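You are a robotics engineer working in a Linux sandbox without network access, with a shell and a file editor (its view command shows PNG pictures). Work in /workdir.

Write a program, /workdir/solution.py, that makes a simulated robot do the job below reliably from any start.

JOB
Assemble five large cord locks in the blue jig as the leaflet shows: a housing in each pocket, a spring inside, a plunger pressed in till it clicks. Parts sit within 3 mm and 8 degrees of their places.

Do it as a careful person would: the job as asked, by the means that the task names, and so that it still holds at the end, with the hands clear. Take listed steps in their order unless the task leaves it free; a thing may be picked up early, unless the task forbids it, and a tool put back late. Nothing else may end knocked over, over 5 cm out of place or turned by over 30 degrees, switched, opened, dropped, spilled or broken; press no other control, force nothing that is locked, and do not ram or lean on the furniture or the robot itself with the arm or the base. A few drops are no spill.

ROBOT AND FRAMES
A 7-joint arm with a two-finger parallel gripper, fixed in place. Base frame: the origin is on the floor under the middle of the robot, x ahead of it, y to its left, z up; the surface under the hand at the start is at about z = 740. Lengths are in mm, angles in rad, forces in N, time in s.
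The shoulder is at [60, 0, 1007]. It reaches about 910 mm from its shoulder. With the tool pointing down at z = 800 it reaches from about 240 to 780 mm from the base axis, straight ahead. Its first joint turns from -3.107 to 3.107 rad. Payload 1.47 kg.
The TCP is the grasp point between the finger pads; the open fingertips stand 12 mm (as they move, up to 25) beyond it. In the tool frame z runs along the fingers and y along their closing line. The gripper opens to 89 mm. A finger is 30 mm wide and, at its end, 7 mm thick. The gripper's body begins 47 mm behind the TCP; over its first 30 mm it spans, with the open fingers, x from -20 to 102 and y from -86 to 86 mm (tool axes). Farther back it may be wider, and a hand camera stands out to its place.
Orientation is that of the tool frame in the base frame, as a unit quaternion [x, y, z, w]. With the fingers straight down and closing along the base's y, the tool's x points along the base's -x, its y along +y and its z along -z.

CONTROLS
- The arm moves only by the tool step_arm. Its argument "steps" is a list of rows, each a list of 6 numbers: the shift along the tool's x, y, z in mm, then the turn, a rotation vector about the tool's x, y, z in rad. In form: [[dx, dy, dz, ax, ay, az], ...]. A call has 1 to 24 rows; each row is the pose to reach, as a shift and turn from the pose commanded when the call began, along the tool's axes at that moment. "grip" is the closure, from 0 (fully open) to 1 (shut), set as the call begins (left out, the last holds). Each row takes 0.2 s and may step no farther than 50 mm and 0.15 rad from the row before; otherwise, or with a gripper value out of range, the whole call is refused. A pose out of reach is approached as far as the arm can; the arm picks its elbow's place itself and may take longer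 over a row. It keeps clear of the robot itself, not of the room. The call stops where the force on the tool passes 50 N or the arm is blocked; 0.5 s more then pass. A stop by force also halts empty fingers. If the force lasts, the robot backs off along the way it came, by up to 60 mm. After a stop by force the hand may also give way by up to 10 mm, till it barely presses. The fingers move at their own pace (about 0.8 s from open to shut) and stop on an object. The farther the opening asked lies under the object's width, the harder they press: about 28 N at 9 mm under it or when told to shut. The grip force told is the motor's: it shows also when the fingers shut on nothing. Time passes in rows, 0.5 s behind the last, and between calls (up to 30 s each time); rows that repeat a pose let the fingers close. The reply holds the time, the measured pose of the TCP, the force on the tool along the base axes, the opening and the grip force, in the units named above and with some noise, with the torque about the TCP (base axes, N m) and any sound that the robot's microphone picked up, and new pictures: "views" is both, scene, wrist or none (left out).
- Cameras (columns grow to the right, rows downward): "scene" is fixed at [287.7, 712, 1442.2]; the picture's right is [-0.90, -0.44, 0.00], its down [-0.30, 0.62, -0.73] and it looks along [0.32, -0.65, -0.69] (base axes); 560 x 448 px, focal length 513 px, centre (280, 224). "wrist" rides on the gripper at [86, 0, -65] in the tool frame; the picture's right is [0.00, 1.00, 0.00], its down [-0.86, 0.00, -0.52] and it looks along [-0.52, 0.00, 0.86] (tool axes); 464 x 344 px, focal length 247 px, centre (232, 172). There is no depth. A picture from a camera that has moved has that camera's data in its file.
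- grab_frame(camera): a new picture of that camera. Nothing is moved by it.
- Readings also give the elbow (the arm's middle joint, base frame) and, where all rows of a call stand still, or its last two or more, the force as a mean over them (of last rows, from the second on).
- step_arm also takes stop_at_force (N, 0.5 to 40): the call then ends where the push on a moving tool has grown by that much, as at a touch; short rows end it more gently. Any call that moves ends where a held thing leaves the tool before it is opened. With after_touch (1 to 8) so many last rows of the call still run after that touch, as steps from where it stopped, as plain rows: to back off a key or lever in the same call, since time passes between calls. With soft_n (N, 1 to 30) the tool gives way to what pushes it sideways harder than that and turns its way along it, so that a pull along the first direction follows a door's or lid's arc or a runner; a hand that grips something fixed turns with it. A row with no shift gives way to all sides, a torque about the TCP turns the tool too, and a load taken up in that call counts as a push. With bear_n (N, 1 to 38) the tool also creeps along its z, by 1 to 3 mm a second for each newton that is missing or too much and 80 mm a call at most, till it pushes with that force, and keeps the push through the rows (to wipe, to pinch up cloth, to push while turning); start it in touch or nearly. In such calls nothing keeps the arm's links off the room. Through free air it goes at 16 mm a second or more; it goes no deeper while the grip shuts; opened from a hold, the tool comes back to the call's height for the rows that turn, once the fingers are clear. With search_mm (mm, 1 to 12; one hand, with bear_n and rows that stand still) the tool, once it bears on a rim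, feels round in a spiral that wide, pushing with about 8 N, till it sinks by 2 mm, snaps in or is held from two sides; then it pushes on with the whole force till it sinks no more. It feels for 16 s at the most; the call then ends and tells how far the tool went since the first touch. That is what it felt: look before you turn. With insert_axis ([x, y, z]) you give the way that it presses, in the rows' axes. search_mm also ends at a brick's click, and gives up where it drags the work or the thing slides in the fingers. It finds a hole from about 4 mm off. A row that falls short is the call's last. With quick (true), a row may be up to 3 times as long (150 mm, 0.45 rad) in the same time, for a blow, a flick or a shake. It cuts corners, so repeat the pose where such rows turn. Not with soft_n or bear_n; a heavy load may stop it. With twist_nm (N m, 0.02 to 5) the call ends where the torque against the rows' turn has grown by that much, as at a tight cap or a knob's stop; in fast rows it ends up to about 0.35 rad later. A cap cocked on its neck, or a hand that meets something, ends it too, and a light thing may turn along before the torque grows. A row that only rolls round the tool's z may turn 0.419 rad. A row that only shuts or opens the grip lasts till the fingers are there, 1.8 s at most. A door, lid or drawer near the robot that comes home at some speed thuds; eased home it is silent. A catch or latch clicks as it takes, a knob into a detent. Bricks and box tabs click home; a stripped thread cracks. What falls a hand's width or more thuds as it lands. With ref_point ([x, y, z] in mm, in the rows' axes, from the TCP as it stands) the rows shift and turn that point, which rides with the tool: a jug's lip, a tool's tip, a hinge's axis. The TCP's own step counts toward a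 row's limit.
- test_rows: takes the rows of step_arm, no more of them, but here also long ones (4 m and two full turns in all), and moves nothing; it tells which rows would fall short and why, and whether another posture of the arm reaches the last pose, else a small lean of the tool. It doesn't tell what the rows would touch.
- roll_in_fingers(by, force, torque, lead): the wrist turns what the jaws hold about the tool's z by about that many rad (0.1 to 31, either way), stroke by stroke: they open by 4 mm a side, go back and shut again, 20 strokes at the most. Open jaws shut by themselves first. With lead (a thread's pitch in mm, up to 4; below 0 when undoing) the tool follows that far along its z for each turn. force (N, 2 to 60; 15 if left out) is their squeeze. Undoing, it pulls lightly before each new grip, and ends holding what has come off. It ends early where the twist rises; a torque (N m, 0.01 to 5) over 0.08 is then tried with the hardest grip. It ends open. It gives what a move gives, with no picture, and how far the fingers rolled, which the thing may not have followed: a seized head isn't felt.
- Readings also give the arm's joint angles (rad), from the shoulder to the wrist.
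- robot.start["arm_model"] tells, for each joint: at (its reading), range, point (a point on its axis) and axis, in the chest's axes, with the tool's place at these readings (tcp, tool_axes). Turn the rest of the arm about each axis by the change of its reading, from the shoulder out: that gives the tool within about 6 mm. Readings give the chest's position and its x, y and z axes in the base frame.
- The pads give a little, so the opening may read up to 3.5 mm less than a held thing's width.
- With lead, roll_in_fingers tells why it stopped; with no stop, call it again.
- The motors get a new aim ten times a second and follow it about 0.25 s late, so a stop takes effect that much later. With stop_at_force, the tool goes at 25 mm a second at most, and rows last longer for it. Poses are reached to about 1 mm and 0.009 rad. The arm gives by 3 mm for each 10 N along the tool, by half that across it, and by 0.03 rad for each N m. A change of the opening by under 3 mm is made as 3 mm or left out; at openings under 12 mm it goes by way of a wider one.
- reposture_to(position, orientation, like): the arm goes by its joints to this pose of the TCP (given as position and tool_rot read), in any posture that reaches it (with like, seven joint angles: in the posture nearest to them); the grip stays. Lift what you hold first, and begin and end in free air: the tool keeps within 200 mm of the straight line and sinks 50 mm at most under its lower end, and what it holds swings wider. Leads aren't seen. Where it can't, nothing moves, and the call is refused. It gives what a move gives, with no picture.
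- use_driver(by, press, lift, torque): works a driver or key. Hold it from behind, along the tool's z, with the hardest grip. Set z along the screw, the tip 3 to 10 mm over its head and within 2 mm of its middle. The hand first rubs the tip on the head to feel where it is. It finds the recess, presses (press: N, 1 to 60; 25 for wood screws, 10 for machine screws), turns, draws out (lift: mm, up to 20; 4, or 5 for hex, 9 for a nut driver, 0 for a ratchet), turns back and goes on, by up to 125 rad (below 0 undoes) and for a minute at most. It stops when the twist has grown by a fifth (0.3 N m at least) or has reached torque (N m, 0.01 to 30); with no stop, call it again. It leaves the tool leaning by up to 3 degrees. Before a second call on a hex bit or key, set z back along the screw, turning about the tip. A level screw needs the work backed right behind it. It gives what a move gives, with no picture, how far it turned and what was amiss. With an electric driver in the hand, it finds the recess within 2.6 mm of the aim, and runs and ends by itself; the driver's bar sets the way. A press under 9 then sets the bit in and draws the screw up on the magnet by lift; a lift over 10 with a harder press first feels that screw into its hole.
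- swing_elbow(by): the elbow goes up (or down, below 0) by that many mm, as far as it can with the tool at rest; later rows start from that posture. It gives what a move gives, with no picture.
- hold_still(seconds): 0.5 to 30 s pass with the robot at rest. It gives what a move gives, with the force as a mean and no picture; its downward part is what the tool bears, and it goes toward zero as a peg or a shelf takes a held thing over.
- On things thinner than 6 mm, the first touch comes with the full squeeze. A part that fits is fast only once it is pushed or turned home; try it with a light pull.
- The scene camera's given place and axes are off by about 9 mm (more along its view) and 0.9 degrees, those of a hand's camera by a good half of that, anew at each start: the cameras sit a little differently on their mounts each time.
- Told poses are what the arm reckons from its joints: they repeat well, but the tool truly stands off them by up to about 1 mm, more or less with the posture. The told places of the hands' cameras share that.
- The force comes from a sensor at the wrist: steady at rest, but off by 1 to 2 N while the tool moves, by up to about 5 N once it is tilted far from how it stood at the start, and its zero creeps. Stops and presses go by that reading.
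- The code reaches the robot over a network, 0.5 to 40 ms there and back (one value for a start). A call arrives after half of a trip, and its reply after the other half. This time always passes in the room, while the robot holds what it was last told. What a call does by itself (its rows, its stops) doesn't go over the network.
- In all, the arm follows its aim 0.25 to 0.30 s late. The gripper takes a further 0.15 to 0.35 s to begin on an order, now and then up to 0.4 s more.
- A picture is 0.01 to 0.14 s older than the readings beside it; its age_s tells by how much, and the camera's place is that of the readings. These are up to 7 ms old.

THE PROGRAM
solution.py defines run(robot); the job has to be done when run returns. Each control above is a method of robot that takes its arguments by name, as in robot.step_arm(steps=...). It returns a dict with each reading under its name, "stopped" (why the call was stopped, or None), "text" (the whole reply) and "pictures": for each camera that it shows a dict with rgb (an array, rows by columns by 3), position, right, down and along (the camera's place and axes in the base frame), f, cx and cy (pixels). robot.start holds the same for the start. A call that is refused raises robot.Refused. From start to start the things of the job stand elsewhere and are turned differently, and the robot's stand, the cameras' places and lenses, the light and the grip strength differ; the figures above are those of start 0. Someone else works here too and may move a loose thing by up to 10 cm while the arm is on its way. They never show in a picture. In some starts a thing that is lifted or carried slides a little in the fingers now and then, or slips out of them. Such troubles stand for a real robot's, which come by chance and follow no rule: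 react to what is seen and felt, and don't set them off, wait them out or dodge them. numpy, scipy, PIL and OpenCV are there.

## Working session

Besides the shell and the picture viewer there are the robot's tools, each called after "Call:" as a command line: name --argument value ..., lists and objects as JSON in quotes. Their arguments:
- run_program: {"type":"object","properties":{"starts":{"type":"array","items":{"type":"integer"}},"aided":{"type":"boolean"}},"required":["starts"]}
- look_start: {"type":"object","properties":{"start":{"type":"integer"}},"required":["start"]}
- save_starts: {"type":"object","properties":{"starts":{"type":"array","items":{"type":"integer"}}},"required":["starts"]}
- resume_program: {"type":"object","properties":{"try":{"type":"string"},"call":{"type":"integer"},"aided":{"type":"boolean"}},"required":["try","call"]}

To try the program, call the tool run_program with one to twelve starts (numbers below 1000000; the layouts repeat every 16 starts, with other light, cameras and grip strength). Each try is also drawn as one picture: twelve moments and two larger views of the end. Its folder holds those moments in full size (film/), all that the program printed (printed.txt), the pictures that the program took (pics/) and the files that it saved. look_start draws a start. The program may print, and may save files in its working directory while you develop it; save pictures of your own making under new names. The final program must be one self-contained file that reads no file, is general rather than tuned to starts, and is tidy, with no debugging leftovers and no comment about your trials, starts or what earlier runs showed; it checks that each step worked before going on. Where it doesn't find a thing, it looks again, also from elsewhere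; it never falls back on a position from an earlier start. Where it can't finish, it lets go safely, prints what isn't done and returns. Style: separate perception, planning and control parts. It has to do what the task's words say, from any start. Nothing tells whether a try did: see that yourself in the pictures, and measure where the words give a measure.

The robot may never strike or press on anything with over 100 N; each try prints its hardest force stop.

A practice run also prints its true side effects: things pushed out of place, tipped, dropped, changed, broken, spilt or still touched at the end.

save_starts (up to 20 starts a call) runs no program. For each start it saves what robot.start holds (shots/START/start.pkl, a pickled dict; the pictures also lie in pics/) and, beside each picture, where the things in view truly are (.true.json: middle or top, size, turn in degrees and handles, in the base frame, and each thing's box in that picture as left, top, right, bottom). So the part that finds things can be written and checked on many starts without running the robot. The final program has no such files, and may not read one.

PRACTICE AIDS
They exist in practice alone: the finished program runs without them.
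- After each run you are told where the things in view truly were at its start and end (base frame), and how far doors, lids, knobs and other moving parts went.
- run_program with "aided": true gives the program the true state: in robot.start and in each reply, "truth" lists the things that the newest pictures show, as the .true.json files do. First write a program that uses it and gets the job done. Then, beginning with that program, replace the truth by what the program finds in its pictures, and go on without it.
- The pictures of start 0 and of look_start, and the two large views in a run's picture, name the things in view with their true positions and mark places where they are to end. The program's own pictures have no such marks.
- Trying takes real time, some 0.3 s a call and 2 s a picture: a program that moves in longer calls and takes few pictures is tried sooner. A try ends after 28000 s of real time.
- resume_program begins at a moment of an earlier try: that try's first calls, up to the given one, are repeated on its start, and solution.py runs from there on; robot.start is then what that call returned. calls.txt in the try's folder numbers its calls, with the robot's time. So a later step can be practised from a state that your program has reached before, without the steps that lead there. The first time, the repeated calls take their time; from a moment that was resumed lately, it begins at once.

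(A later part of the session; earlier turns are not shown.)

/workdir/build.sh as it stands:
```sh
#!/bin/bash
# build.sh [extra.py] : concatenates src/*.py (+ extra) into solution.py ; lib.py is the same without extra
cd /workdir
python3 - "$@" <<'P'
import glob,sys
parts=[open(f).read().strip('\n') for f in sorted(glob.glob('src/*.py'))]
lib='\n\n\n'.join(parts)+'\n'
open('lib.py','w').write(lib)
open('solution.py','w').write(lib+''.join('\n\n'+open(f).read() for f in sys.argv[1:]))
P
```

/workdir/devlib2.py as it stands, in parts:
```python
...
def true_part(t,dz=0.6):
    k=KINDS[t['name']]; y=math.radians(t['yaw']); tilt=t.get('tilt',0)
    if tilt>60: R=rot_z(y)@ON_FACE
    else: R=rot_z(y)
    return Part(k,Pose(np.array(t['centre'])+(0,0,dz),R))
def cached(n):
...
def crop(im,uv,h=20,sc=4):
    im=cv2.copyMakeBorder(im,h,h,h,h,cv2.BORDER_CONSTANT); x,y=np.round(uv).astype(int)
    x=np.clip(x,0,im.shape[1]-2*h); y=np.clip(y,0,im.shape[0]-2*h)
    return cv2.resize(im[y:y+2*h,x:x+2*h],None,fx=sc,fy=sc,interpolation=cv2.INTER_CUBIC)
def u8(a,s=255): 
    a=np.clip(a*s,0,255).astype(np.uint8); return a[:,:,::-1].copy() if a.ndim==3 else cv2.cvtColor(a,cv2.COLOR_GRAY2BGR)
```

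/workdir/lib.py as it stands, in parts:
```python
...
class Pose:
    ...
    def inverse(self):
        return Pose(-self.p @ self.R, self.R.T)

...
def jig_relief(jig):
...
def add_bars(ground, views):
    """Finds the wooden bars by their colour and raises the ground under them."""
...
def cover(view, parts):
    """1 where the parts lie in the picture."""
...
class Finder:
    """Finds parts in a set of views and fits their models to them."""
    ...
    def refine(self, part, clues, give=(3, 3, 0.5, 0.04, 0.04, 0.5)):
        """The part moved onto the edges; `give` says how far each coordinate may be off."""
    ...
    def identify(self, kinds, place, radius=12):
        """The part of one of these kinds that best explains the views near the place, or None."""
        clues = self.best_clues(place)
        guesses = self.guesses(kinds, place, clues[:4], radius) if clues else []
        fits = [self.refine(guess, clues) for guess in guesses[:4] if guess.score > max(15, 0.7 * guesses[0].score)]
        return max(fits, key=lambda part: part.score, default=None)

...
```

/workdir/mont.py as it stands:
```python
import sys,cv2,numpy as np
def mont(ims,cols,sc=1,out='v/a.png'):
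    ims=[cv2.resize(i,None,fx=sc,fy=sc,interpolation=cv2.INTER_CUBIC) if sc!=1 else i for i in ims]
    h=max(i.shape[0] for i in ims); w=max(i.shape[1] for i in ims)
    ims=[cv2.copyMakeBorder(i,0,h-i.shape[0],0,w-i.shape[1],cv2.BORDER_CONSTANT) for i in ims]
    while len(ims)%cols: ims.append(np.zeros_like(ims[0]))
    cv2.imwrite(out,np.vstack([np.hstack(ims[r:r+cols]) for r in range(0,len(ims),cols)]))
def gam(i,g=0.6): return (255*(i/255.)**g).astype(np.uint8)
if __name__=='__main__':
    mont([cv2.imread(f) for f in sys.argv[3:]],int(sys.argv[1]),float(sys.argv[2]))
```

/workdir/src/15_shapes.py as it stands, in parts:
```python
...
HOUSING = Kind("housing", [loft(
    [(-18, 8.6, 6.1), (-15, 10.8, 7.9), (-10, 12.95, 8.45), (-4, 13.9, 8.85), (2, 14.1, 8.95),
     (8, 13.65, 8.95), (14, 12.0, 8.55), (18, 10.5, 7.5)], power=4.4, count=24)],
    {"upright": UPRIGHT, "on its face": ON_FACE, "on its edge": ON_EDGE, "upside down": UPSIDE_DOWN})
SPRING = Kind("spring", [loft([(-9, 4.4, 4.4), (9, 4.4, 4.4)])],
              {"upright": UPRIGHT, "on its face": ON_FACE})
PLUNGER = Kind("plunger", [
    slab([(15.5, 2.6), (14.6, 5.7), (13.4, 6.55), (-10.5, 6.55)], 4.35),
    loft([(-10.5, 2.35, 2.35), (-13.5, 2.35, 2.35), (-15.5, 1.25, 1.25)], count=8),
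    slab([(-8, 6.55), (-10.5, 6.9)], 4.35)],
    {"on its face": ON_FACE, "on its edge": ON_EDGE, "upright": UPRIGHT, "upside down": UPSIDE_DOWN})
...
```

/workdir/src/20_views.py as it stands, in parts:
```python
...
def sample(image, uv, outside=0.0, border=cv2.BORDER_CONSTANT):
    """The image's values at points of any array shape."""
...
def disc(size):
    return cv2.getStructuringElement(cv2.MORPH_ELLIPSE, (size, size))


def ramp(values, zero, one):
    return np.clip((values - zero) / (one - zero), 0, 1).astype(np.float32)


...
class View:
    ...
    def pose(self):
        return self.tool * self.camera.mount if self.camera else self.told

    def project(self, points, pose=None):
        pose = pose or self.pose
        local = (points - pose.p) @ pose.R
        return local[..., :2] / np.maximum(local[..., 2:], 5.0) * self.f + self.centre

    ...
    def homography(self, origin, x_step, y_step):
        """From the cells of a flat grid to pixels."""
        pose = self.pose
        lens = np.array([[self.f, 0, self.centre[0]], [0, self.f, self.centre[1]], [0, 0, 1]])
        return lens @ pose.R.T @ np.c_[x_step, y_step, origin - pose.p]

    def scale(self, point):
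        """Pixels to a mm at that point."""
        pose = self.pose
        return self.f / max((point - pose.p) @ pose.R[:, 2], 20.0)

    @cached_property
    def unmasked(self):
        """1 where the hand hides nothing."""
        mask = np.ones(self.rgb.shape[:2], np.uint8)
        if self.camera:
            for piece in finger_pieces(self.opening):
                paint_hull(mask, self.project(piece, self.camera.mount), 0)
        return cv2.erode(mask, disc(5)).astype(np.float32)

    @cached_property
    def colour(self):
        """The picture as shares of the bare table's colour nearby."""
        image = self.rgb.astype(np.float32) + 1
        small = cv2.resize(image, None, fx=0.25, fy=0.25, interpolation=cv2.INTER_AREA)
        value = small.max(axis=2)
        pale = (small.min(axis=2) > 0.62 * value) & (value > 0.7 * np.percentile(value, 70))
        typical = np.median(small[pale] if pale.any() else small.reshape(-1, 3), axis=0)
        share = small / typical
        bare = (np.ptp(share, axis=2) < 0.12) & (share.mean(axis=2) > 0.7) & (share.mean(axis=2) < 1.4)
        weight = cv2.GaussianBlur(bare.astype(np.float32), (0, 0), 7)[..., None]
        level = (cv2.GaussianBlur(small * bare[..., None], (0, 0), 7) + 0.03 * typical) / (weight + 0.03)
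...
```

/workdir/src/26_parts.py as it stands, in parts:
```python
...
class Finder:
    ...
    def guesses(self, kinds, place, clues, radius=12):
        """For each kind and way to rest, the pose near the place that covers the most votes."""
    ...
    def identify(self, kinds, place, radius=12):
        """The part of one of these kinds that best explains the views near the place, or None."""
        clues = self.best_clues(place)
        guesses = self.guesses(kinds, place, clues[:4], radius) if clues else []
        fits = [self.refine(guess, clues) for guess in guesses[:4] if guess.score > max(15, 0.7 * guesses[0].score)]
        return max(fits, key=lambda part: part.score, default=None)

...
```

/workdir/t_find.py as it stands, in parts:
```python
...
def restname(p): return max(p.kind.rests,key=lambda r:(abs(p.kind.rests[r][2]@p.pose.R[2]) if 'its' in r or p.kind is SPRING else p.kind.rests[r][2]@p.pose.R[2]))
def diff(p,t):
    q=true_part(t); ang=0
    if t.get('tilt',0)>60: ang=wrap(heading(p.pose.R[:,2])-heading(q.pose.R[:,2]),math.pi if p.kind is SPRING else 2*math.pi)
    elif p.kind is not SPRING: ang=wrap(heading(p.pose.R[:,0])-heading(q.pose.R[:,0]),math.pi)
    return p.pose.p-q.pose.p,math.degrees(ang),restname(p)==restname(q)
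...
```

View /workdir/v/a.png

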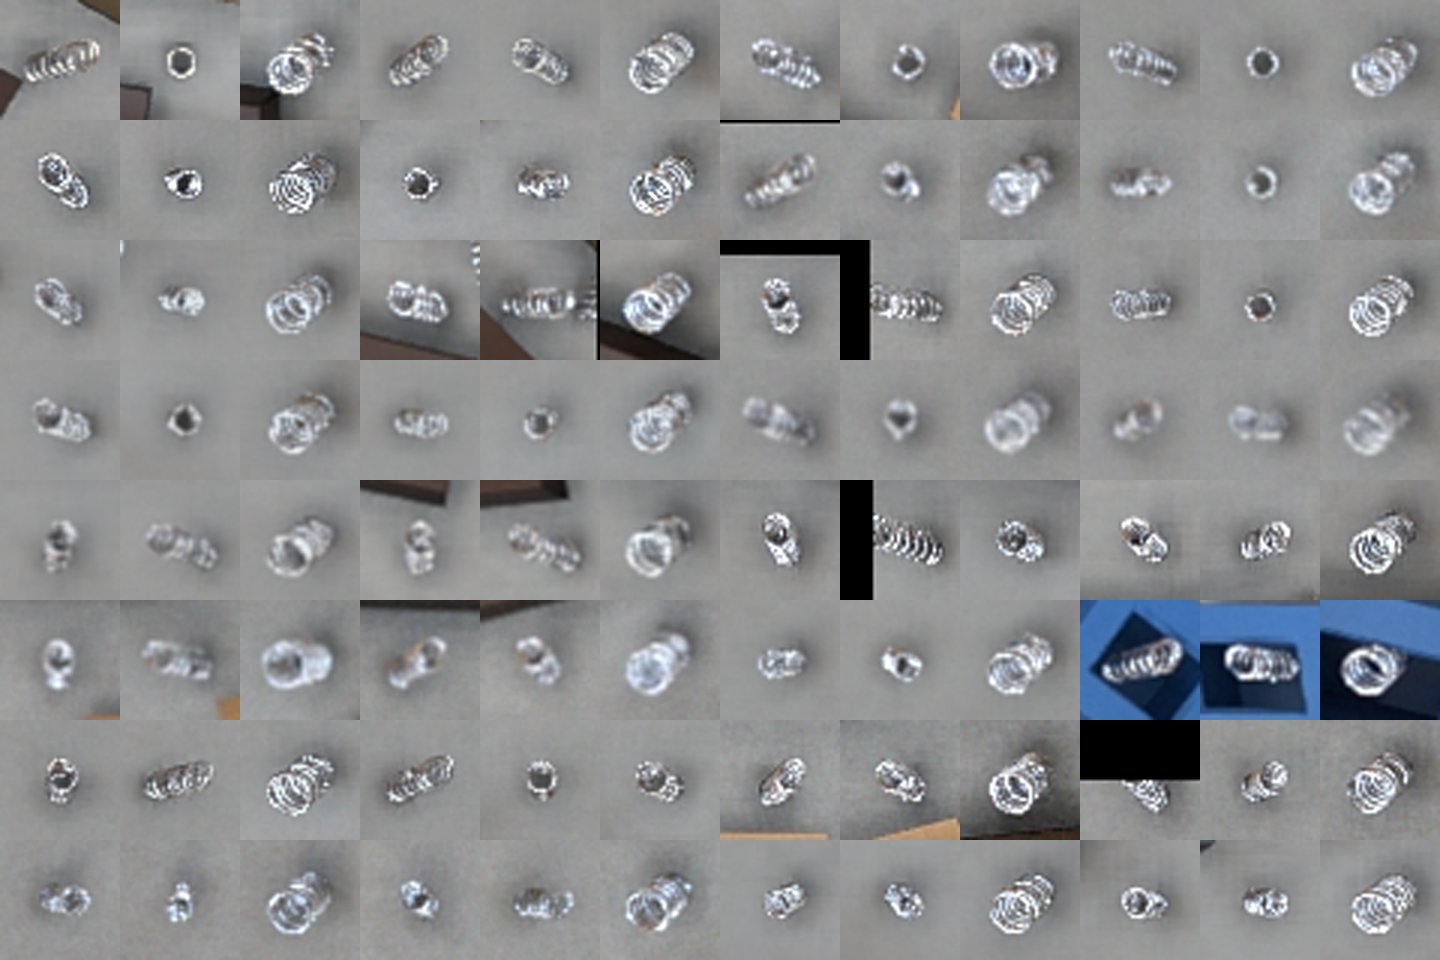

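```bash
cd /workdir && export OMP_NUM_THREADS=1 OPENBLAS_NUM_THREADS=1 && cat > t_spr2.py <<'E'
from devlib2 import *
from mont import mont
import sys
def forms(v):
    pale=np.minimum(v.colour[...,2],v.colour[...,0]+0.15)
    sm=cv2.GaussianBlur(pale,(0,0),0.6)
    gleam=v.gleam
    op=cv2.morphologyEx(gleam,cv2.MORPH_OPEN,disc(25))
    lines=sm-np.maximum(cv2.morphologyEx(sm,cv2.MORPH_OPEN,disc(7)),0.8)
    lines=cv2.morphologyEx(np.maximum(lines,0),cv2.MORPH_CLOSE,disc(9))
    around=np.maximum(op+0.03,0.93)
    return [v.wire, ramp(gleam-np.maximum(op,0.9),0.04,0.16), ramp(lines,0.04,0.13), ramp(np.maximum(gleam-around,0)+lines,0.05,0.19), ramp(np.maximum(gleam-around,lines),0.03,0.13)]
ims=[]
for n in range(16):
    D,V,cam,k,jig=cached(n)
    T=[t for t in D['things'] if 'spring' in t['name']]
    res=[]; bg=[]
    for v in V['survey']:
        F=forms(v); 
        bare=(v.unmasked>0)&(cv2.dilate(v.stuff,disc(15))==0)
        bg.append([f[bare].mean() for f in F])
        for j,t in enumerate(T):
            p=true_part(t); c=p.pose.p
            if sample(cv2.erode(v.unmasked,disc(21),borderValue=0),v.project(c[None]))[0]<0.99: continue
            m=cover(v,[p]); ring=cv2.dilate(m,disc(9))-cv2.dilate(m,disc(3))
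            res.append([j]+[f[m>0].mean() for f in F]+[f[ring>0].mean() for f in F])
            if n in (7,14,3) and j==0 and len(ims)<72: ims+=[crop(u8(v.colour,150),v.project(c),20,3)]+[crop(u8(f),v.project(c),20,3) for f in F]
    res=np.array(res); print(n,np.min([res[res[:,0]==j,1:6].mean(0) for j in range(len(T)) if (res[:,0]==j).any()],axis=0),res[:,1:].mean(0),100*np.mean(bg,0))
mont(ims,12)
E
python3 t_spr2.py
```

```text
0 [0.18 0.24 0.47 0.41 0.48] [0.36 0.46 0.67 0.65 0.69 0.01 0.04 0.01 0.02 0.03] [0.2  0.72 0.21 0.32 0.59]
1 [0.4  0.45 0.57 0.54 0.58] [0.46 0.54 0.66 0.65 0.68 0.01 0.02 0.02 0.02 0.03] [0.18 0.71 0.17 0.31 0.53]
2 [0.34 0.43 0.66 0.62 0.68] [0.49 0.56 0.74 0.71 0.75 0.01 0.01 0.01 0.01 0.02] [0.32 1.04 0.22 0.56 0.82]
3 [0.36 0.46 0.6  0.58 0.61] [0.42 0.53 0.68 0.66 0.7  0.   0.   0.   0.   0.  ] [0.23 0.86 0.39 0.59 0.86]
4 [0.33 0.41 0.54 0.52 0.57] [0.49 0.59 0.72 0.71 0.74 0.01 0.03 0.01 0.02 0.03] [0.26 0.92 0.14 0.31 0.63]
5 [0.34 0.42 0.69 0.67 0.7 ] [0.48 0.56 0.73 0.71 0.74 0.   0.01 0.   0.   0.01] [0.3  1.08 0.16 0.46 0.72]
6 [0.22 0.29 0.42 0.4  0.44] [0.31 0.42 0.62 0.59 0.64 0.   0.01 0.   0.   0.01] [0.2  0.8  0.22 0.31 0.6 ]
7 [0.3  0.43 0.58 0.58 0.61] [0.42 0.54 0.64 0.64 0.66 0.   0.01 0.01 0.01 0.01] [0.21 0.83 0.11 0.29 0.51]
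8 [0.24 0.33 0.5  0.48 0.52] [0.33 0.43 0.56 0.55 0.59 0.02 0.04 0.02 0.03 0.05] [0.23 0.81 0.13 0.27 0.56]
9 [0.36 0.42 0.68 0.64 0.7 ] [0.56 0.61 0.75 0.72 0.76 0.   0.01 0.01 0.01 0.01] [0.24 0.85 0.22 0.42 0.67]
10 [0.31 0.41 0.62 0.58 0.65] [0.46 0.56 0.7  0.69 0.72 0.01 0.02 0.01 0.02 0.03] [0.21 0.8  0.22 0.44 0.66]
11 [0.43 0.51 0.62 0.61 0.63] [0.52 0.6  0.74 0.72 0.75 0.   0.   0.   0.   0.  ] [0.27 0.88 0.45 0.57 0.94]
12 [0.26 0.35 0.62 0.59 0.63] [0.36 0.45 0.65 0.63 0.67 0.01 0.02 0.   0.01 0.02] [0.33 1.1  0.22 0.52 0.85]
13 [0.37 0.43 0.66 0.63 0.68] [0.51 0.57 0.72 0.7  0.74 0.   0.01 0.01 0.01 0.03] [0.27 1.01 0.34 0.74 2.14]
14 [0.25 0.36 0.69 0.64 0.71] [0.43 0.51 0.71 0.67 0.72 0.   0.   0.   0.   0.01] [0.26 1.04 0.29 0.7  1.93]
15 [0.47 0.55 0.67 0.66 0.7 ] [0.5  0.58 0.74 0.72 0.75 0.   0.01 0.   0.01 0.01] [0.29 1.02 0.35 0.57 0.91]
```

View /workdir/v/a.png

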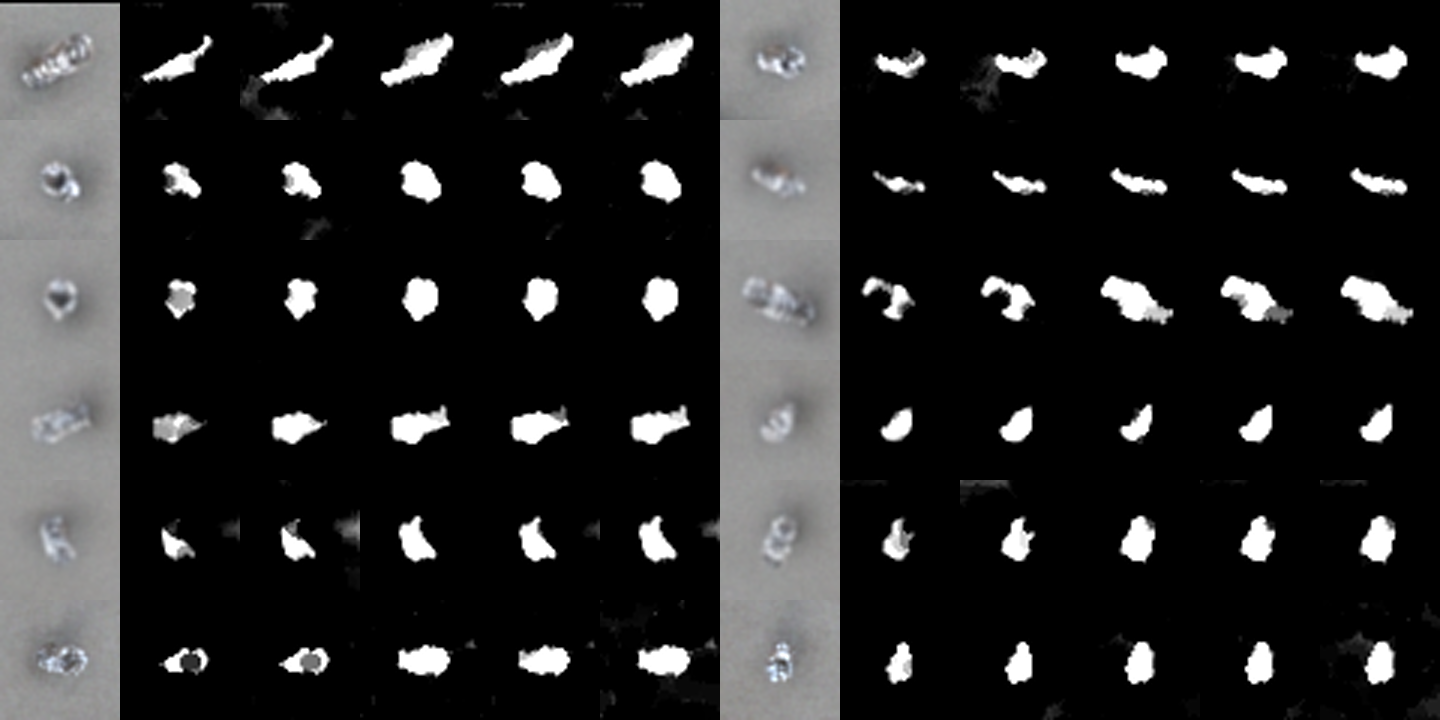

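```bash
cd /workdir && export OMP_NUM_THREADS=1 OPENBLAS_NUM_THREADS=1 && python3 - <<'E'
import re
s=open('src/20_views.py').read()
a=s.index('    @cached_property\n    def gleam'); b=s.index('    @cached_property\n    def lightness')
s=s[:a]+'''    @cached_property
    def gleam(self):
        """How far thin bright lines stand out, with the gaps between them filled."""
        pale = cv2.GaussianBlur(np.minimum(self.colour[..., 2], self.colour[..., 0] + 0.15), (0, 0), 0.6)
        lines = pale - np.maximum(cv2.morphologyEx(pale, cv2.MORPH_OPEN, disc(7)), 0.75)
        return cv2.morphologyEx(np.clip(lines, 0, 0.25), cv2.MORPH_CLOSE, disc(9))

    @cached_property
    def wire(self):
        """1 for the coils of a spring."""
        return ramp(self.gleam, 0.035, 0.11)

'''+s[b:]
open('src/20_views.py','w').write(s)
s=open('src/26_parts.py').read()
s=s.replace("if guess.score > max(15, 0.7 * guesses[0].score)]","if guess.score > max(0, 0.7 * guesses[0].score)]")
open('src/26_parts.py','w').write(s)
E
./build.sh; (python3 t_find.py 0 1 2 3 4 5 6 7 > v/o1.txt 2>&1 &  python3 t_find.py 8 9 10 11 12 13 14 15 > v/o2.txt 2>&1; wait); cat v/o1.txt v/o2.txt
```

```text
   off housing upside down [588.0, 309.0, 758.0] [-0.8   0.53  0.69] -2 0.77 [0.97 0.97 0.17]
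0 26s {'h': (0.76, 0.9), 's': (0.31, 0.55), 'p': (0.83, 0.94)}  [] false: h/down[356,50,18] 0.37 h/ight[295,50,18] 0.37 s/face[304,217,4] 0.19 s/ight[-281,214,9] 0.16
   off plunger on its face [695.0, 184.0, 745.0] [ 0.12 -1.9  -0.24] 0 0.89 [0.98 0.99 0.08]
   off housing upside down [452.0, 76.0, 758.0] [-0.82 -1.31  0.88] 0 0.79 [0.96 0.97 0.14]
   off spring upright [706.0, 309.0, 749.0] [-0.02 -1.9   0.54] 0 0.6 [0.69 0.86 0.  ]
   off spring upright [667.0, 255.0, 749.0] [-0.04 -1.81  0.48] 0 0.58 [0.79 0.73 0.  ]
   off spring upright [722.0, 365.0, 749.0] [ 0.06 -1.88  0.42] 0 0.57 [0.65 0.87 0.  ]
   off spring upright [784.0, 318.0, 749.0] [ 0.01 -2.11  0.44] 0 0.5 [0.6  0.85 0.  ]
1 29s {'h': (0.71, 0.84), 's': (0.5, 0.72), 'p': (0.66, 0.89)}  [] false: h/down[359,49,18] 0.39 h/down[296,50,18] 0.31 p/edge[-326,158,7] 0.17 s/ight[-281,212,9] 0.14
   off housing upside down [637.0, 3.0, 758.0] [-0.22 -0.    0.84] -2 0.83 [0.96 0.96 0.1 ]
2 29s {'h': (0.59, 0.84), 's': (0.34, 0.79), 'p': (0.73, 0.93)}  [] false: h/down[355,50,18] 0.37 h/down[299,50,18] 0.30 s/face[-134,1,6] 0.18 p/edge[-327,160,7] 0.17
   off housing upside down [457.0, 57.0, 758.0] [-1.05  0.43  0.27] 1 0.79 [0.98 0.97 0.17]
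   off housing upside down [606.0, 163.0, 758.0] [0.15 0.6  0.25] 2 0.63 [0.87 0.95 0.23]
   off spring upright [632.0, -126.0, 749.0] [-0.15  0.24 -0.11] 0 0.29 [0.45 0.65 0.  ]
3 30s {'h': (0.62, 0.84), 's': (0.29, 0.75), 'p': (0.81, 0.95)}  [] false: h/ight[354,51,18] 0.45 h/down[297,50,18] 0.41 s/ight[302,213,9] 0.29 p/edge[-267,215,7] 0.24
   off housing upside down [732.0, 127.0, 758.0] [-0.11 -0.17  0.4 ] 0 0.74 [0.94 0.96 0.17]
4 28s {'h': (0.6, 0.82), 's': (0.37, 0.74), 'p': (0.87, 0.94)}  [] false: h/ight[355,50,18] 0.38 h/ight[295,50,18] 0.32 p/edge[-327,157,7] 0.16 s/face[356,207,4] 0.12
   off housing upside down [638.0, 333.0, 758.0] [-0.61 -0.11  0.56] 1 0.81 [0.97 0.95 0.12]
   off plunger on its face [574.0, 288.0, 745.0] [ 1.14  2.87 -0.62] -179 0.81 [0.91 0.98 0.09]
5 29s {'h': (0.76, 0.82), 's': (0.64, 0.8), 'p': (0.78, 0.92)}  [] false: h/down[354,50,18] 0.46 h/down[297,50,18] 0.40 s/face[-288,215,4] 0.21 s/face[307,212,4] 0.21
   off spring upright [574.0, -104.0, 749.0] [0.34 1.04 0.18] 0 0.28 [0.45 0.63 0.  ]
   off spring on its face [702.0, 118.0, 744.0] [-0.42 -1.52  0.57] -1 0.25 [0.45 0.55 0.  ]
6 27s {'h': (0.74, 0.82), 's': (0.25, 0.59), 'p': (0.8, 0.95)}  [] false: h/ight[354,51,18] 0.48 h/down[296,50,18] 0.37 p/edge[-327,159,7] 0.24 s/face[303,215,4] 0.19
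   off spring upright [765.0, -13.0, 749.0] [ 0.47  1.86 -0.35] 0 0.32 [0.45 0.72 0.  ]
7 25s {'h': (0.71, 0.79), 's': (0.32, 0.69), 'p': (0.79, 0.93)}  [] false: h/ight[354,50,18] 0.45 h/down[297,50,18] 0.35 p/edge[-327,158,7] 0.21 s/face[-130,-1,6] 0.06
   off plunger on its face [693.0, 60.0, 745.0] [-1.79  0.61 -1.99] 0 0.94 [0.98 0.98 0.02]
   off plunger on its face [742.0, -18.0, 745.0] [-1.14  1.09 -2.03] 0 0.9 [0.93 0.97 0.  ]
   off plunger on its face [538.0, 293.0, 745.0] [-1.75  0.3  -2.03] 0 0.89 [0.97 0.98 0.07]
   off plunger on its face [795.0, -44.0, 745.0] [-1.6   1.38 -2.01] 0 0.88 [0.93 0.97 0.02]
   off plunger on its face [428.0, -20.0, 745.0] [-1.34  0.16 -1.83] 1 0.88 [0.97 0.97 0.07]
   off spring upright [800.0, 380.0, 749.0] [-1.33 -0.68 -1.22] 0 0.23 [0.36 0.66 0.  ]
8 25s {'h': (0.56, 0.81), 's': (0.23, 0.39), 'p': (0.88, 0.94)}  [] false: h/ight[354,50,18] 0.37 p/face[299,51,4] 0.29 s/face[-133,0,6] 0.23 s/face[-282,216,4] 0.19
   off plunger on its face [563.0, -647.0, 745.0] [ 1.43 -4.48 -0.71] -180 0.85 [0.91 0.98 0.05]
   off plunger upright [643.0, -330.0, 762.0] [-0.63 -1.1  -0.32] 2 0.41 [0.57 0.84 0.12]
9 27s {'h': (0.75, 0.84), 's': (0.47, 0.81), 'p': (0.41, 0.93)}  [] false: h/ight[354,50,18] 0.43 h/down[296,50,18] 0.37 p/edge[-326,164,7] 0.30 s/ight[303,214,9] 0.29
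   off housing upside down [193.0, -479.0, 758.0] [-0.23  0.49 -0.2 ] -1 0.79 [0.91 0.98 0.11]
10 28s {'h': (0.56, 0.79), 's': (0.32, 0.5), 'p': (0.8, 0.91)}  [] false: h/down[296,50,18] 0.42 h/ight[357,50,18] 0.38 p/edge[-328,172,7] 0.32 p/edge[-266,93,7] 0.24
   off housing upside down [691.0, -107.0, 758.0] [ 0.64 -0.05  0.33] -1 0.86 [0.97 0.97 0.09]
11 30s {'h': (0.55, 0.86), 's': (0.63, 0.86), 'p': (0.81, 0.87)}  [] false: h/ight[354,50,18] 0.43 h/ight[297,50,18] 0.38 s/face[-282,215,4] 0.25 s/ight[302,214,9] 0.17
   off housing upside down [660.0, -205.0, 758.0] [-0.18  0.72  0.89] 1 0.83 [0.96 0.97 0.11]
12 28s {'h': (0.66, 0.85), 's': (0.36, 0.6), 'p': (0.91, 0.94)}  [] false: p/face[299,49,4] 0.37 h/ight[357,54,18] 0.29 s/face[306,217,4] 0.26 p/edge[-326,163,7] 0.26
   off housing upside down [758.0, -135.0, 758.0] [-0.38 -0.01  0.56] 1 0.84 [0.96 0.96 0.08]
   off housing upside down [464.0, -155.0, 758.0] [-0.92 -0.11  0.77] 2 0.81 [0.96 0.94 0.09]
   off plunger on its face [629.0, -103.0, 745.0] [-1.38 -3.57 -0.6 ] -180 0.81 [0.86 0.97 0.04]
   off housing upside down [390.0, 83.0, 758.0] [-0.94  0.36  0.64] 1 0.79 [0.98 0.96 0.16]
13 28s {'h': (0.71, 0.84), 's': (0.42, 0.74), 'p': (0.81, 0.93)}  [] false: h/ight[354,51,18] 0.46 h/down[296,50,18] 0.40 p/edge[-327,158,7] 0.36 s/face[308,213,4] 0.22
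14 25s {'h': (0.67, 0.81), 's': (0.37, 0.61), 'p': (0.61, 0.91)}  [] false: h/down[297,50,18] 0.43 p/edge[-330,170,7] 0.26 p/edge[-266,92,7] 0.24 s/ight[322,-32,9] 0.09
   off housing upside down [704.0, -91.0, 758.0] [-0.27 -0.71  0.64] -1 0.83 [0.97 0.94 0.08]
   off housing upside down [648.0, -72.0, 758.0] [ 0.56 -0.63  0.68] 3 0.79 [0.97 0.96 0.15]
15 26s {'h': (0.72, 0.83), 's': (0.43, 0.82), 'p': (0.75, 0.91)}  [] false: h/ight[354,49,18] 0.41 h/down[297,49,18] 0.35 p/edge[-326,162,7] 0.33 p/edge[-263,215,7] 0.25
```

```bash
cd /workdir && export OMP_NUM_THREADS=1 OPENBLAS_NUM_THREADS=1 && cat > t_close.py <<'E'
from devlib2 import *
from t_find import diff,restname
import sys
allr={}
for n in map(int,sys.argv[1:]):
    D,V,cam,k,jig=cached(n); g=jig_relief(jig); S=V['survey']+V['jig'][:7]; inv=jig.inverse()
    bars=add_bars(g,S); t0=time.time(); R={}
    P=[true_part(t) for t in D['things']]
    for t,p in zip(D['things'],P):
        vs=[v for v in V['close'] if np.allclose(v.log['thing'],t['centre'])]
        if not vs: continue
        F=Finder(vs,g,[q for q in P if q is not p])
        q=F.identify([p.kind],p.pose.p+(1.5,-1,0),6)
        if q is None: print('   none',t['name'],t['centre']); continue
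        d,a,same=diff(q,t); R.setdefault(p.kind.name,[]).append(np.r_[d,a,q.score])
        if abs(a)>5 or not same or q.score<0.4: print('   off',p.kind.name,restname(q),t['centre'],len(vs),d,round(a),round(q.score,2),np.array(q.detail))
    A=np.vstack([x for r in R.values() for x in r]); m=np.median(A[:,:3],axis=0)
    print(n,f'{time.time()-t0:.0f}s','jigz',jig.p[2].round(1),'med',m,*[f'{k[0]}:{np.abs(np.array(r)[:,:3]-m).max(0)} {np.array(r)[:,4].min():.2f}' for k,r in R.items()])
E
(python3 t_close.py 0 1 2 3 4 5 6 7 > v/o1.txt 2>&1 &  python3 t_close.py 8 9 10 11 12 13 14 15 > v/o2.txt 2>&1; wait); cat v/o1.txt v/o2.txt
```

```text
0 5s jigz 740.6 med [-0.25  0.12 -0.1 ] h:[0.57 0.51 0.19] 0.59 s:[0.08 0.3  0.12] 0.57 p:[0.57 0.38 0.87] 0.64
   off plunger on its face [546.0, 199.0, 745.0] 2 [ 3.13 -4.88 -0.2 ] 180 0.65 [0.72 0.97 0.07]
1 4s jigz 741.1 med [ 0.32 -1.28  0.44] h:[0.8  0.48 0.17] 0.57 s:[0.15 0.68 0.06] 0.56 p:[2.81 3.61 0.89] 0.46
   off housing upright [626.0, 143.0, 758.0] 2 [-0.13 -0.11  0.32] -3 0.37 [0.68 0.95 0.4 ]
2 3s jigz 740.9 med [-0.23 -0.41  0.2 ] h:[0.26 0.4  0.19] 0.37 s:[0.38 0.2  0.05] 0.72 p:[0.71 0.38 0.91] 0.42
   off housing upright [689.0, 85.0, 758.0] 2 [-4.22  1.35 -0.17] -87 0.08 [0.32 0.96 0.72]
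3 4s jigz 740.6 med [-0.51  0.19 -0.16] h:[3.71 1.15 0.33] 0.08 s:[0.24 0.15 0.15] 0.51 p:[1.02 0.78 0.73] 0.69
   off spring on its face [775.0, 278.0, 744.0] 2 [-0.03 -0.17  0.48] 0 0.37 [0.49 0.75 0.01]
   off housing upright [676.0, 142.0, 758.0] 2 [0.14 0.82 0.17] -3 0.25 [0.53 0.93 0.45]
4 4s jigz 740.7 med [-0.28  0.34 -0.05] h:[0.42 0.48 0.21] 0.25 s:[0.25 0.51 0.52] 0.37 p:[0.76 0.71 0.71] 0.71
   off plunger on its face [680.0, 107.0, 745.0] 2 [-0.89 -0.16 -0.81] 0 0.39 [0.79 0.97 0.48]
5 4s jigz 740.6 med [-0.58 -0.16 -0.08] h:[0.5  0.42 0.14] 0.66 s:[0.51 0.24 0.08] 0.69 p:[0.6  0.49 0.73] 0.39
   off plunger on its face [757.0, 64.0, 745.0] 2 [-0.42 -0.81 -0.51] 0 0.28 [0.55 0.93 0.42]
   off spring on its face [702.0, 118.0, 744.0] 2 [1.12 2.5  0.5 ] -1 0.27 [0.49 0.57 0.01]
6 4s jigz 740.8 med [-0.25 -0.14  0.15] h:[0.74 0.53 0.12] 0.65 s:[1.37 2.64 0.36] 0.27 p:[0.24 0.67 0.78] 0.28
7 4s jigz 740.3 med [-0.    0.98 -0.4 ] h:[0.98 0.26 0.18] 0.60 s:[0.61 0.38 0.09] 0.47 p:[0.47 0.54 0.93] 0.74
   off housing upright [679.0, 186.0, 758.0] 2 [-1.66  0.49 -1.26] -8 0.21 [0.45 0.93 0.45]
8 4s jigz 739.4 med [-1.21  0.5  -1.33] h:[0.58 0.25 0.16] 0.21 s:[0.12 0.19 0.1 ] 0.44 p:[0.66 0.68 0.95] 0.77
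   off plunger upright [643.0, -330.0, 762.0] 2 [-0.43  1.   -0.61] 88 0.4 [0.54 0.84 0.09]
9 3s jigz 740.6 med [-0.37 -0.37 -0.05] h:[0.36 0.46 0.12] 0.68 s:[0.68 0.51 0.08] 0.66 p:[0.5  1.37 0.8 ] 0.40
   off housing upright [530.0, -426.0, 758.0] 2 [ 0.81  1.35 -0.41] -1 0.3 [0.55 0.95 0.41]
10 4s jigz 740.2 med [ 0.37  0.45 -0.59] h:[0.44 0.9  0.18] 0.30 s:[0.71 0.66 0.14] 0.53 p:[0.55 0.44 0.68] 0.73
   off housing upright [729.0, -17.0, 758.0] 2 [-2.13  1.89 -0.12] -61 0.17 [0.4  0.96 0.52]
   off plunger on its face [609.0, 168.0, 745.0] 2 [-2.66 -3.36 -1.02] -180 0.56 [0.77 0.96 0.24]
   off plunger on its face [781.0, -113.0, 745.0] 2 [-3.88  1.02 -1.15] -180 0.59 [0.79 0.96 0.21]
11 4s jigz 740.3 med [-0.2   0.1  -0.32] h:[1.93 1.8  0.2 ] 0.17 s:[0.25 0.23 0.08] 0.67 p:[3.68 3.45 0.83] 0.56
   off housing on its edge [683.0, -22.0, 758.0] 2 [-4.99 -3.51 -3.59] 33 0.15 [0.36 0.93 0.51]
   none large plunger [670.0, 184.0, 745.0]
12 3s jigz 740.8 med [0.09 0.32 0.13] h:[5.08 3.83 3.72] 0.15 s:[0.44 0.42 0.08] 0.58 p:[0.25 0.68 0.74] 0.70
13 4s jigz 740.9 med [-0.04 -0.12  0.3 ] h:[0.28 0.32 0.15] 0.57 s:[0.34 0.44 0.05] 0.58 p:[0.61 0.64 0.9 ] 0.71
   off plunger on its face [766.0, -152.0, 745.0] 2 [-1.88  4.69 -0.32] -149 0.15 [0.37 0.88 0.49]
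14 4s jigz 740.9 med [0.   0.03 0.23] h:[0.54 0.52 0.27] 0.63 s:[0.18 0.23 0.04] 0.63 p:[1.88 4.66 0.78] 0.15
   off plunger on its face [764.0, -118.0, 745.0] 2 [-0.99 -4.79 -0.6 ] 180 0.53 [0.77 0.88 0.19]
15 3s jigz 740.7 med [-0.38 -0.45  0.01] h:[0.46 0.54 0.15] 0.54 s:[0.15 0.33 0.03] 0.70 p:[0.61 4.34 0.82] 0.53
```

```bash
cd /workdir && export OMP_NUM_THREADS=1 OPENBLAS_NUM_THREADS=1 && cat > t_show.py <<'E'
from devlib2 import *
from mont import mont
import sys
ims=[]
for n,c in ((3,(689,85)),(11,(729,-17)),(12,(683,-22)),(14,(766,-152)),(6,(757,64)),(1,(546,199)),(11,(609,168)),(15,(764,-118))):
    D,V,cam,k,jig=cached(n)
    t=[t for t in D['things'] if np.allclose(t['centre'][:2],c)][0]; p=true_part(t)
    for v in V['close']:
        if np.allclose(v.log['thing'],t['centre']):
            uv=v.project(p.pose.p)
            ims+=[crop(u8(v.colour**0.7,200),uv,45,2),crop(u8(v.dark),uv,45,2)]
mont(ims,8)
E
python3 t_show.py
```

```text
(no output)
```

View /workdir/v/a.png

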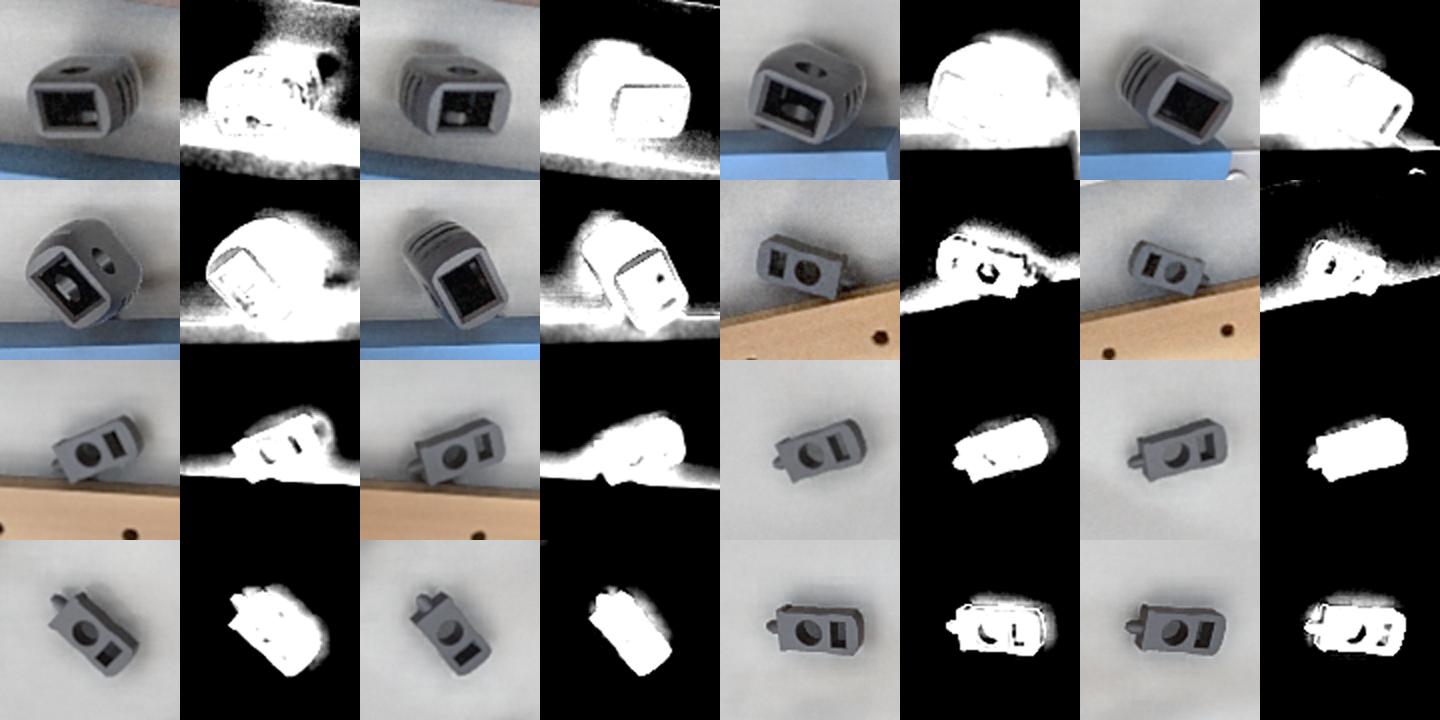

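```bash
cd /workdir && export OMP_NUM_THREADS=1 OPENBLAS_NUM_THREADS=1 && cat > t_marks.py <<'E'
from devlib2 import *
from mont import mont
import sys
acc={'p':[],'h':[],'hf':[]}
for n in (0,2,5,9,12,13):
    D,V,cam,k,jig=cached(n); g=jig_relief(jig); add_bars(g,V['survey'])
    P=[true_part(t) for t in D['things']]
    for t,p in zip(D['things'],P):
        vs=[v for v in V['close'] if np.allclose(v.log['thing'],t['centre'])]
        if len(vs)<2 or p.kind is SPRING: continue
        F=Finder(vs,g,[q for q in P if q is not p]); q=F.refine(p,F.clues,give=(3,3,0.05,0.001,0.001,0.5))
        if q.score<0.6: continue
        for v in vs:
            def rect(o,x,y):
                H=v.homography(q.pose(np.array(o)-20*np.array(x)-20*np.array(y)),q.pose.R@x/10,q.pose.R@y/10)
                return cv2.warpPerspective(v.value,H,(400,400),flags=cv2.INTER_CUBIC|cv2.WARP_INVERSE_MAP)
            if p.kind is PLUNGER and t.get('tilt',0)>60: acc['p'].append(rect([0,4.35*np.sign(q.pose.R[2,1]),0],[1,0,0],[0,0,-1]))
            if p.kind is HOUSING:
                acc['h'].append(rect([0,0,18],[1,0,0],[0,1,0]))
                e=q.pose.inverse()(v.pose.p)
                if abs(e[1])>60: acc['hf'].append(rect([0,8.9*np.sign(e[1]),0],[1,0,0],[0,0,-1]))
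ims=[]
for k_,a in acc.items():
    m=np.mean(a,axis=0); im=u8(m,300)
    for i in range(0,400,50): im[i,:8]=im[:8,i]=(0,0,255)
    ims.append(im); print(k_,len(a))
    print(' col',m[:,195:205].mean(1)[::10].round(2)); print(' row',m[195:205].mean(0)[::10].round(2))
m=np.mean(acc['p'],axis=0); print(m[105:125].mean(0)[::10].round(2))
mont(ims,3)
E
python3 t_marks.py
```

```text
p 50
 col [0.91 0.89 0.8  0.71 0.69 0.57 0.51 0.52 0.52 0.28 0.24 0.2  0.19 0.22 0.5  0.53 0.48 0.26 0.26 0.26 0.3  0.27 0.24 0.23 0.23 0.46 0.53 0.52 0.52 0.53 0.5  0.35 0.38 0.46 0.67 0.74 0.79 0.88 0.94
 0.96]
 row [1.01 1.   1.   0.99 0.97 0.96 0.93 0.9  0.86 0.82 0.78 0.69 0.6  0.57 0.55 0.53 0.34 0.25 0.26 0.28 0.3  0.24 0.22 0.21 0.33 0.53 0.55 0.67 0.68 0.75 0.83 0.87 0.9  0.92 0.95 0.96 0.97 0.99 0.99
 1.  ]
h 44
 col [0.86 0.84 0.83 0.8  0.76 0.75 0.72 0.69 0.63 0.67 0.66 0.63 0.7  0.51 0.3  0.14 0.05 0.03 0.11 0.09 0.09 0.15 0.17 0.03 0.08 0.13 0.32 0.54 0.74 0.72 0.77 0.76 0.8  0.83 0.87 0.89 0.91 0.93 0.94
 0.96]
 row [0.91 0.89 0.88 0.88 0.83 0.79 0.74 0.72 0.68 0.73 0.49 0.51 0.31 0.18 0.11 0.07 0.07 0.08 0.08 0.09 0.09 0.09 0.08 0.09 0.1  0.08 0.09 0.17 0.26 0.52 0.51 0.67 0.59 0.63 0.68 0.68 0.7  0.76 0.8
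 0.8 ]
hf 14
 col [0.45 0.29 0.23 0.25 0.26 0.27 0.28 0.27 0.22 0.21 0.22 0.23 0.25 0.26 0.27 0.28 0.29 0.31 0.33 0.33 0.33 0.33 0.33 0.33 0.33 0.33 0.34 0.34 0.34 0.35 0.36 0.39 0.43 0.47 0.49 0.49 0.5  0.51 0.52
 0.54]
 row [0.94 0.92 0.89 0.86 0.82 0.77 0.77 0.68 0.55 0.4  0.36 0.33 0.33 0.33 0.33 0.33 0.33 0.34 0.34 0.33 0.33 0.33 0.33 0.33 0.33 0.33 0.33 0.32 0.32 0.33 0.35 0.46 0.64 0.74 0.78 0.8  0.85 0.89 0.93
 0.94]
[1.01 1.01 1.   0.99 0.98 0.97 0.95 0.92 0.89 0.85 0.81 0.7  0.61 0.6  0.52 0.53 0.23 0.15 0.15 0.17 0.2  0.17 0.14 0.14 0.22 0.53 0.51 0.69 0.69 0.75 0.83 0.88 0.91 0.93 0.95 0.97 0.98 0.99 0.99
 0.99]
```

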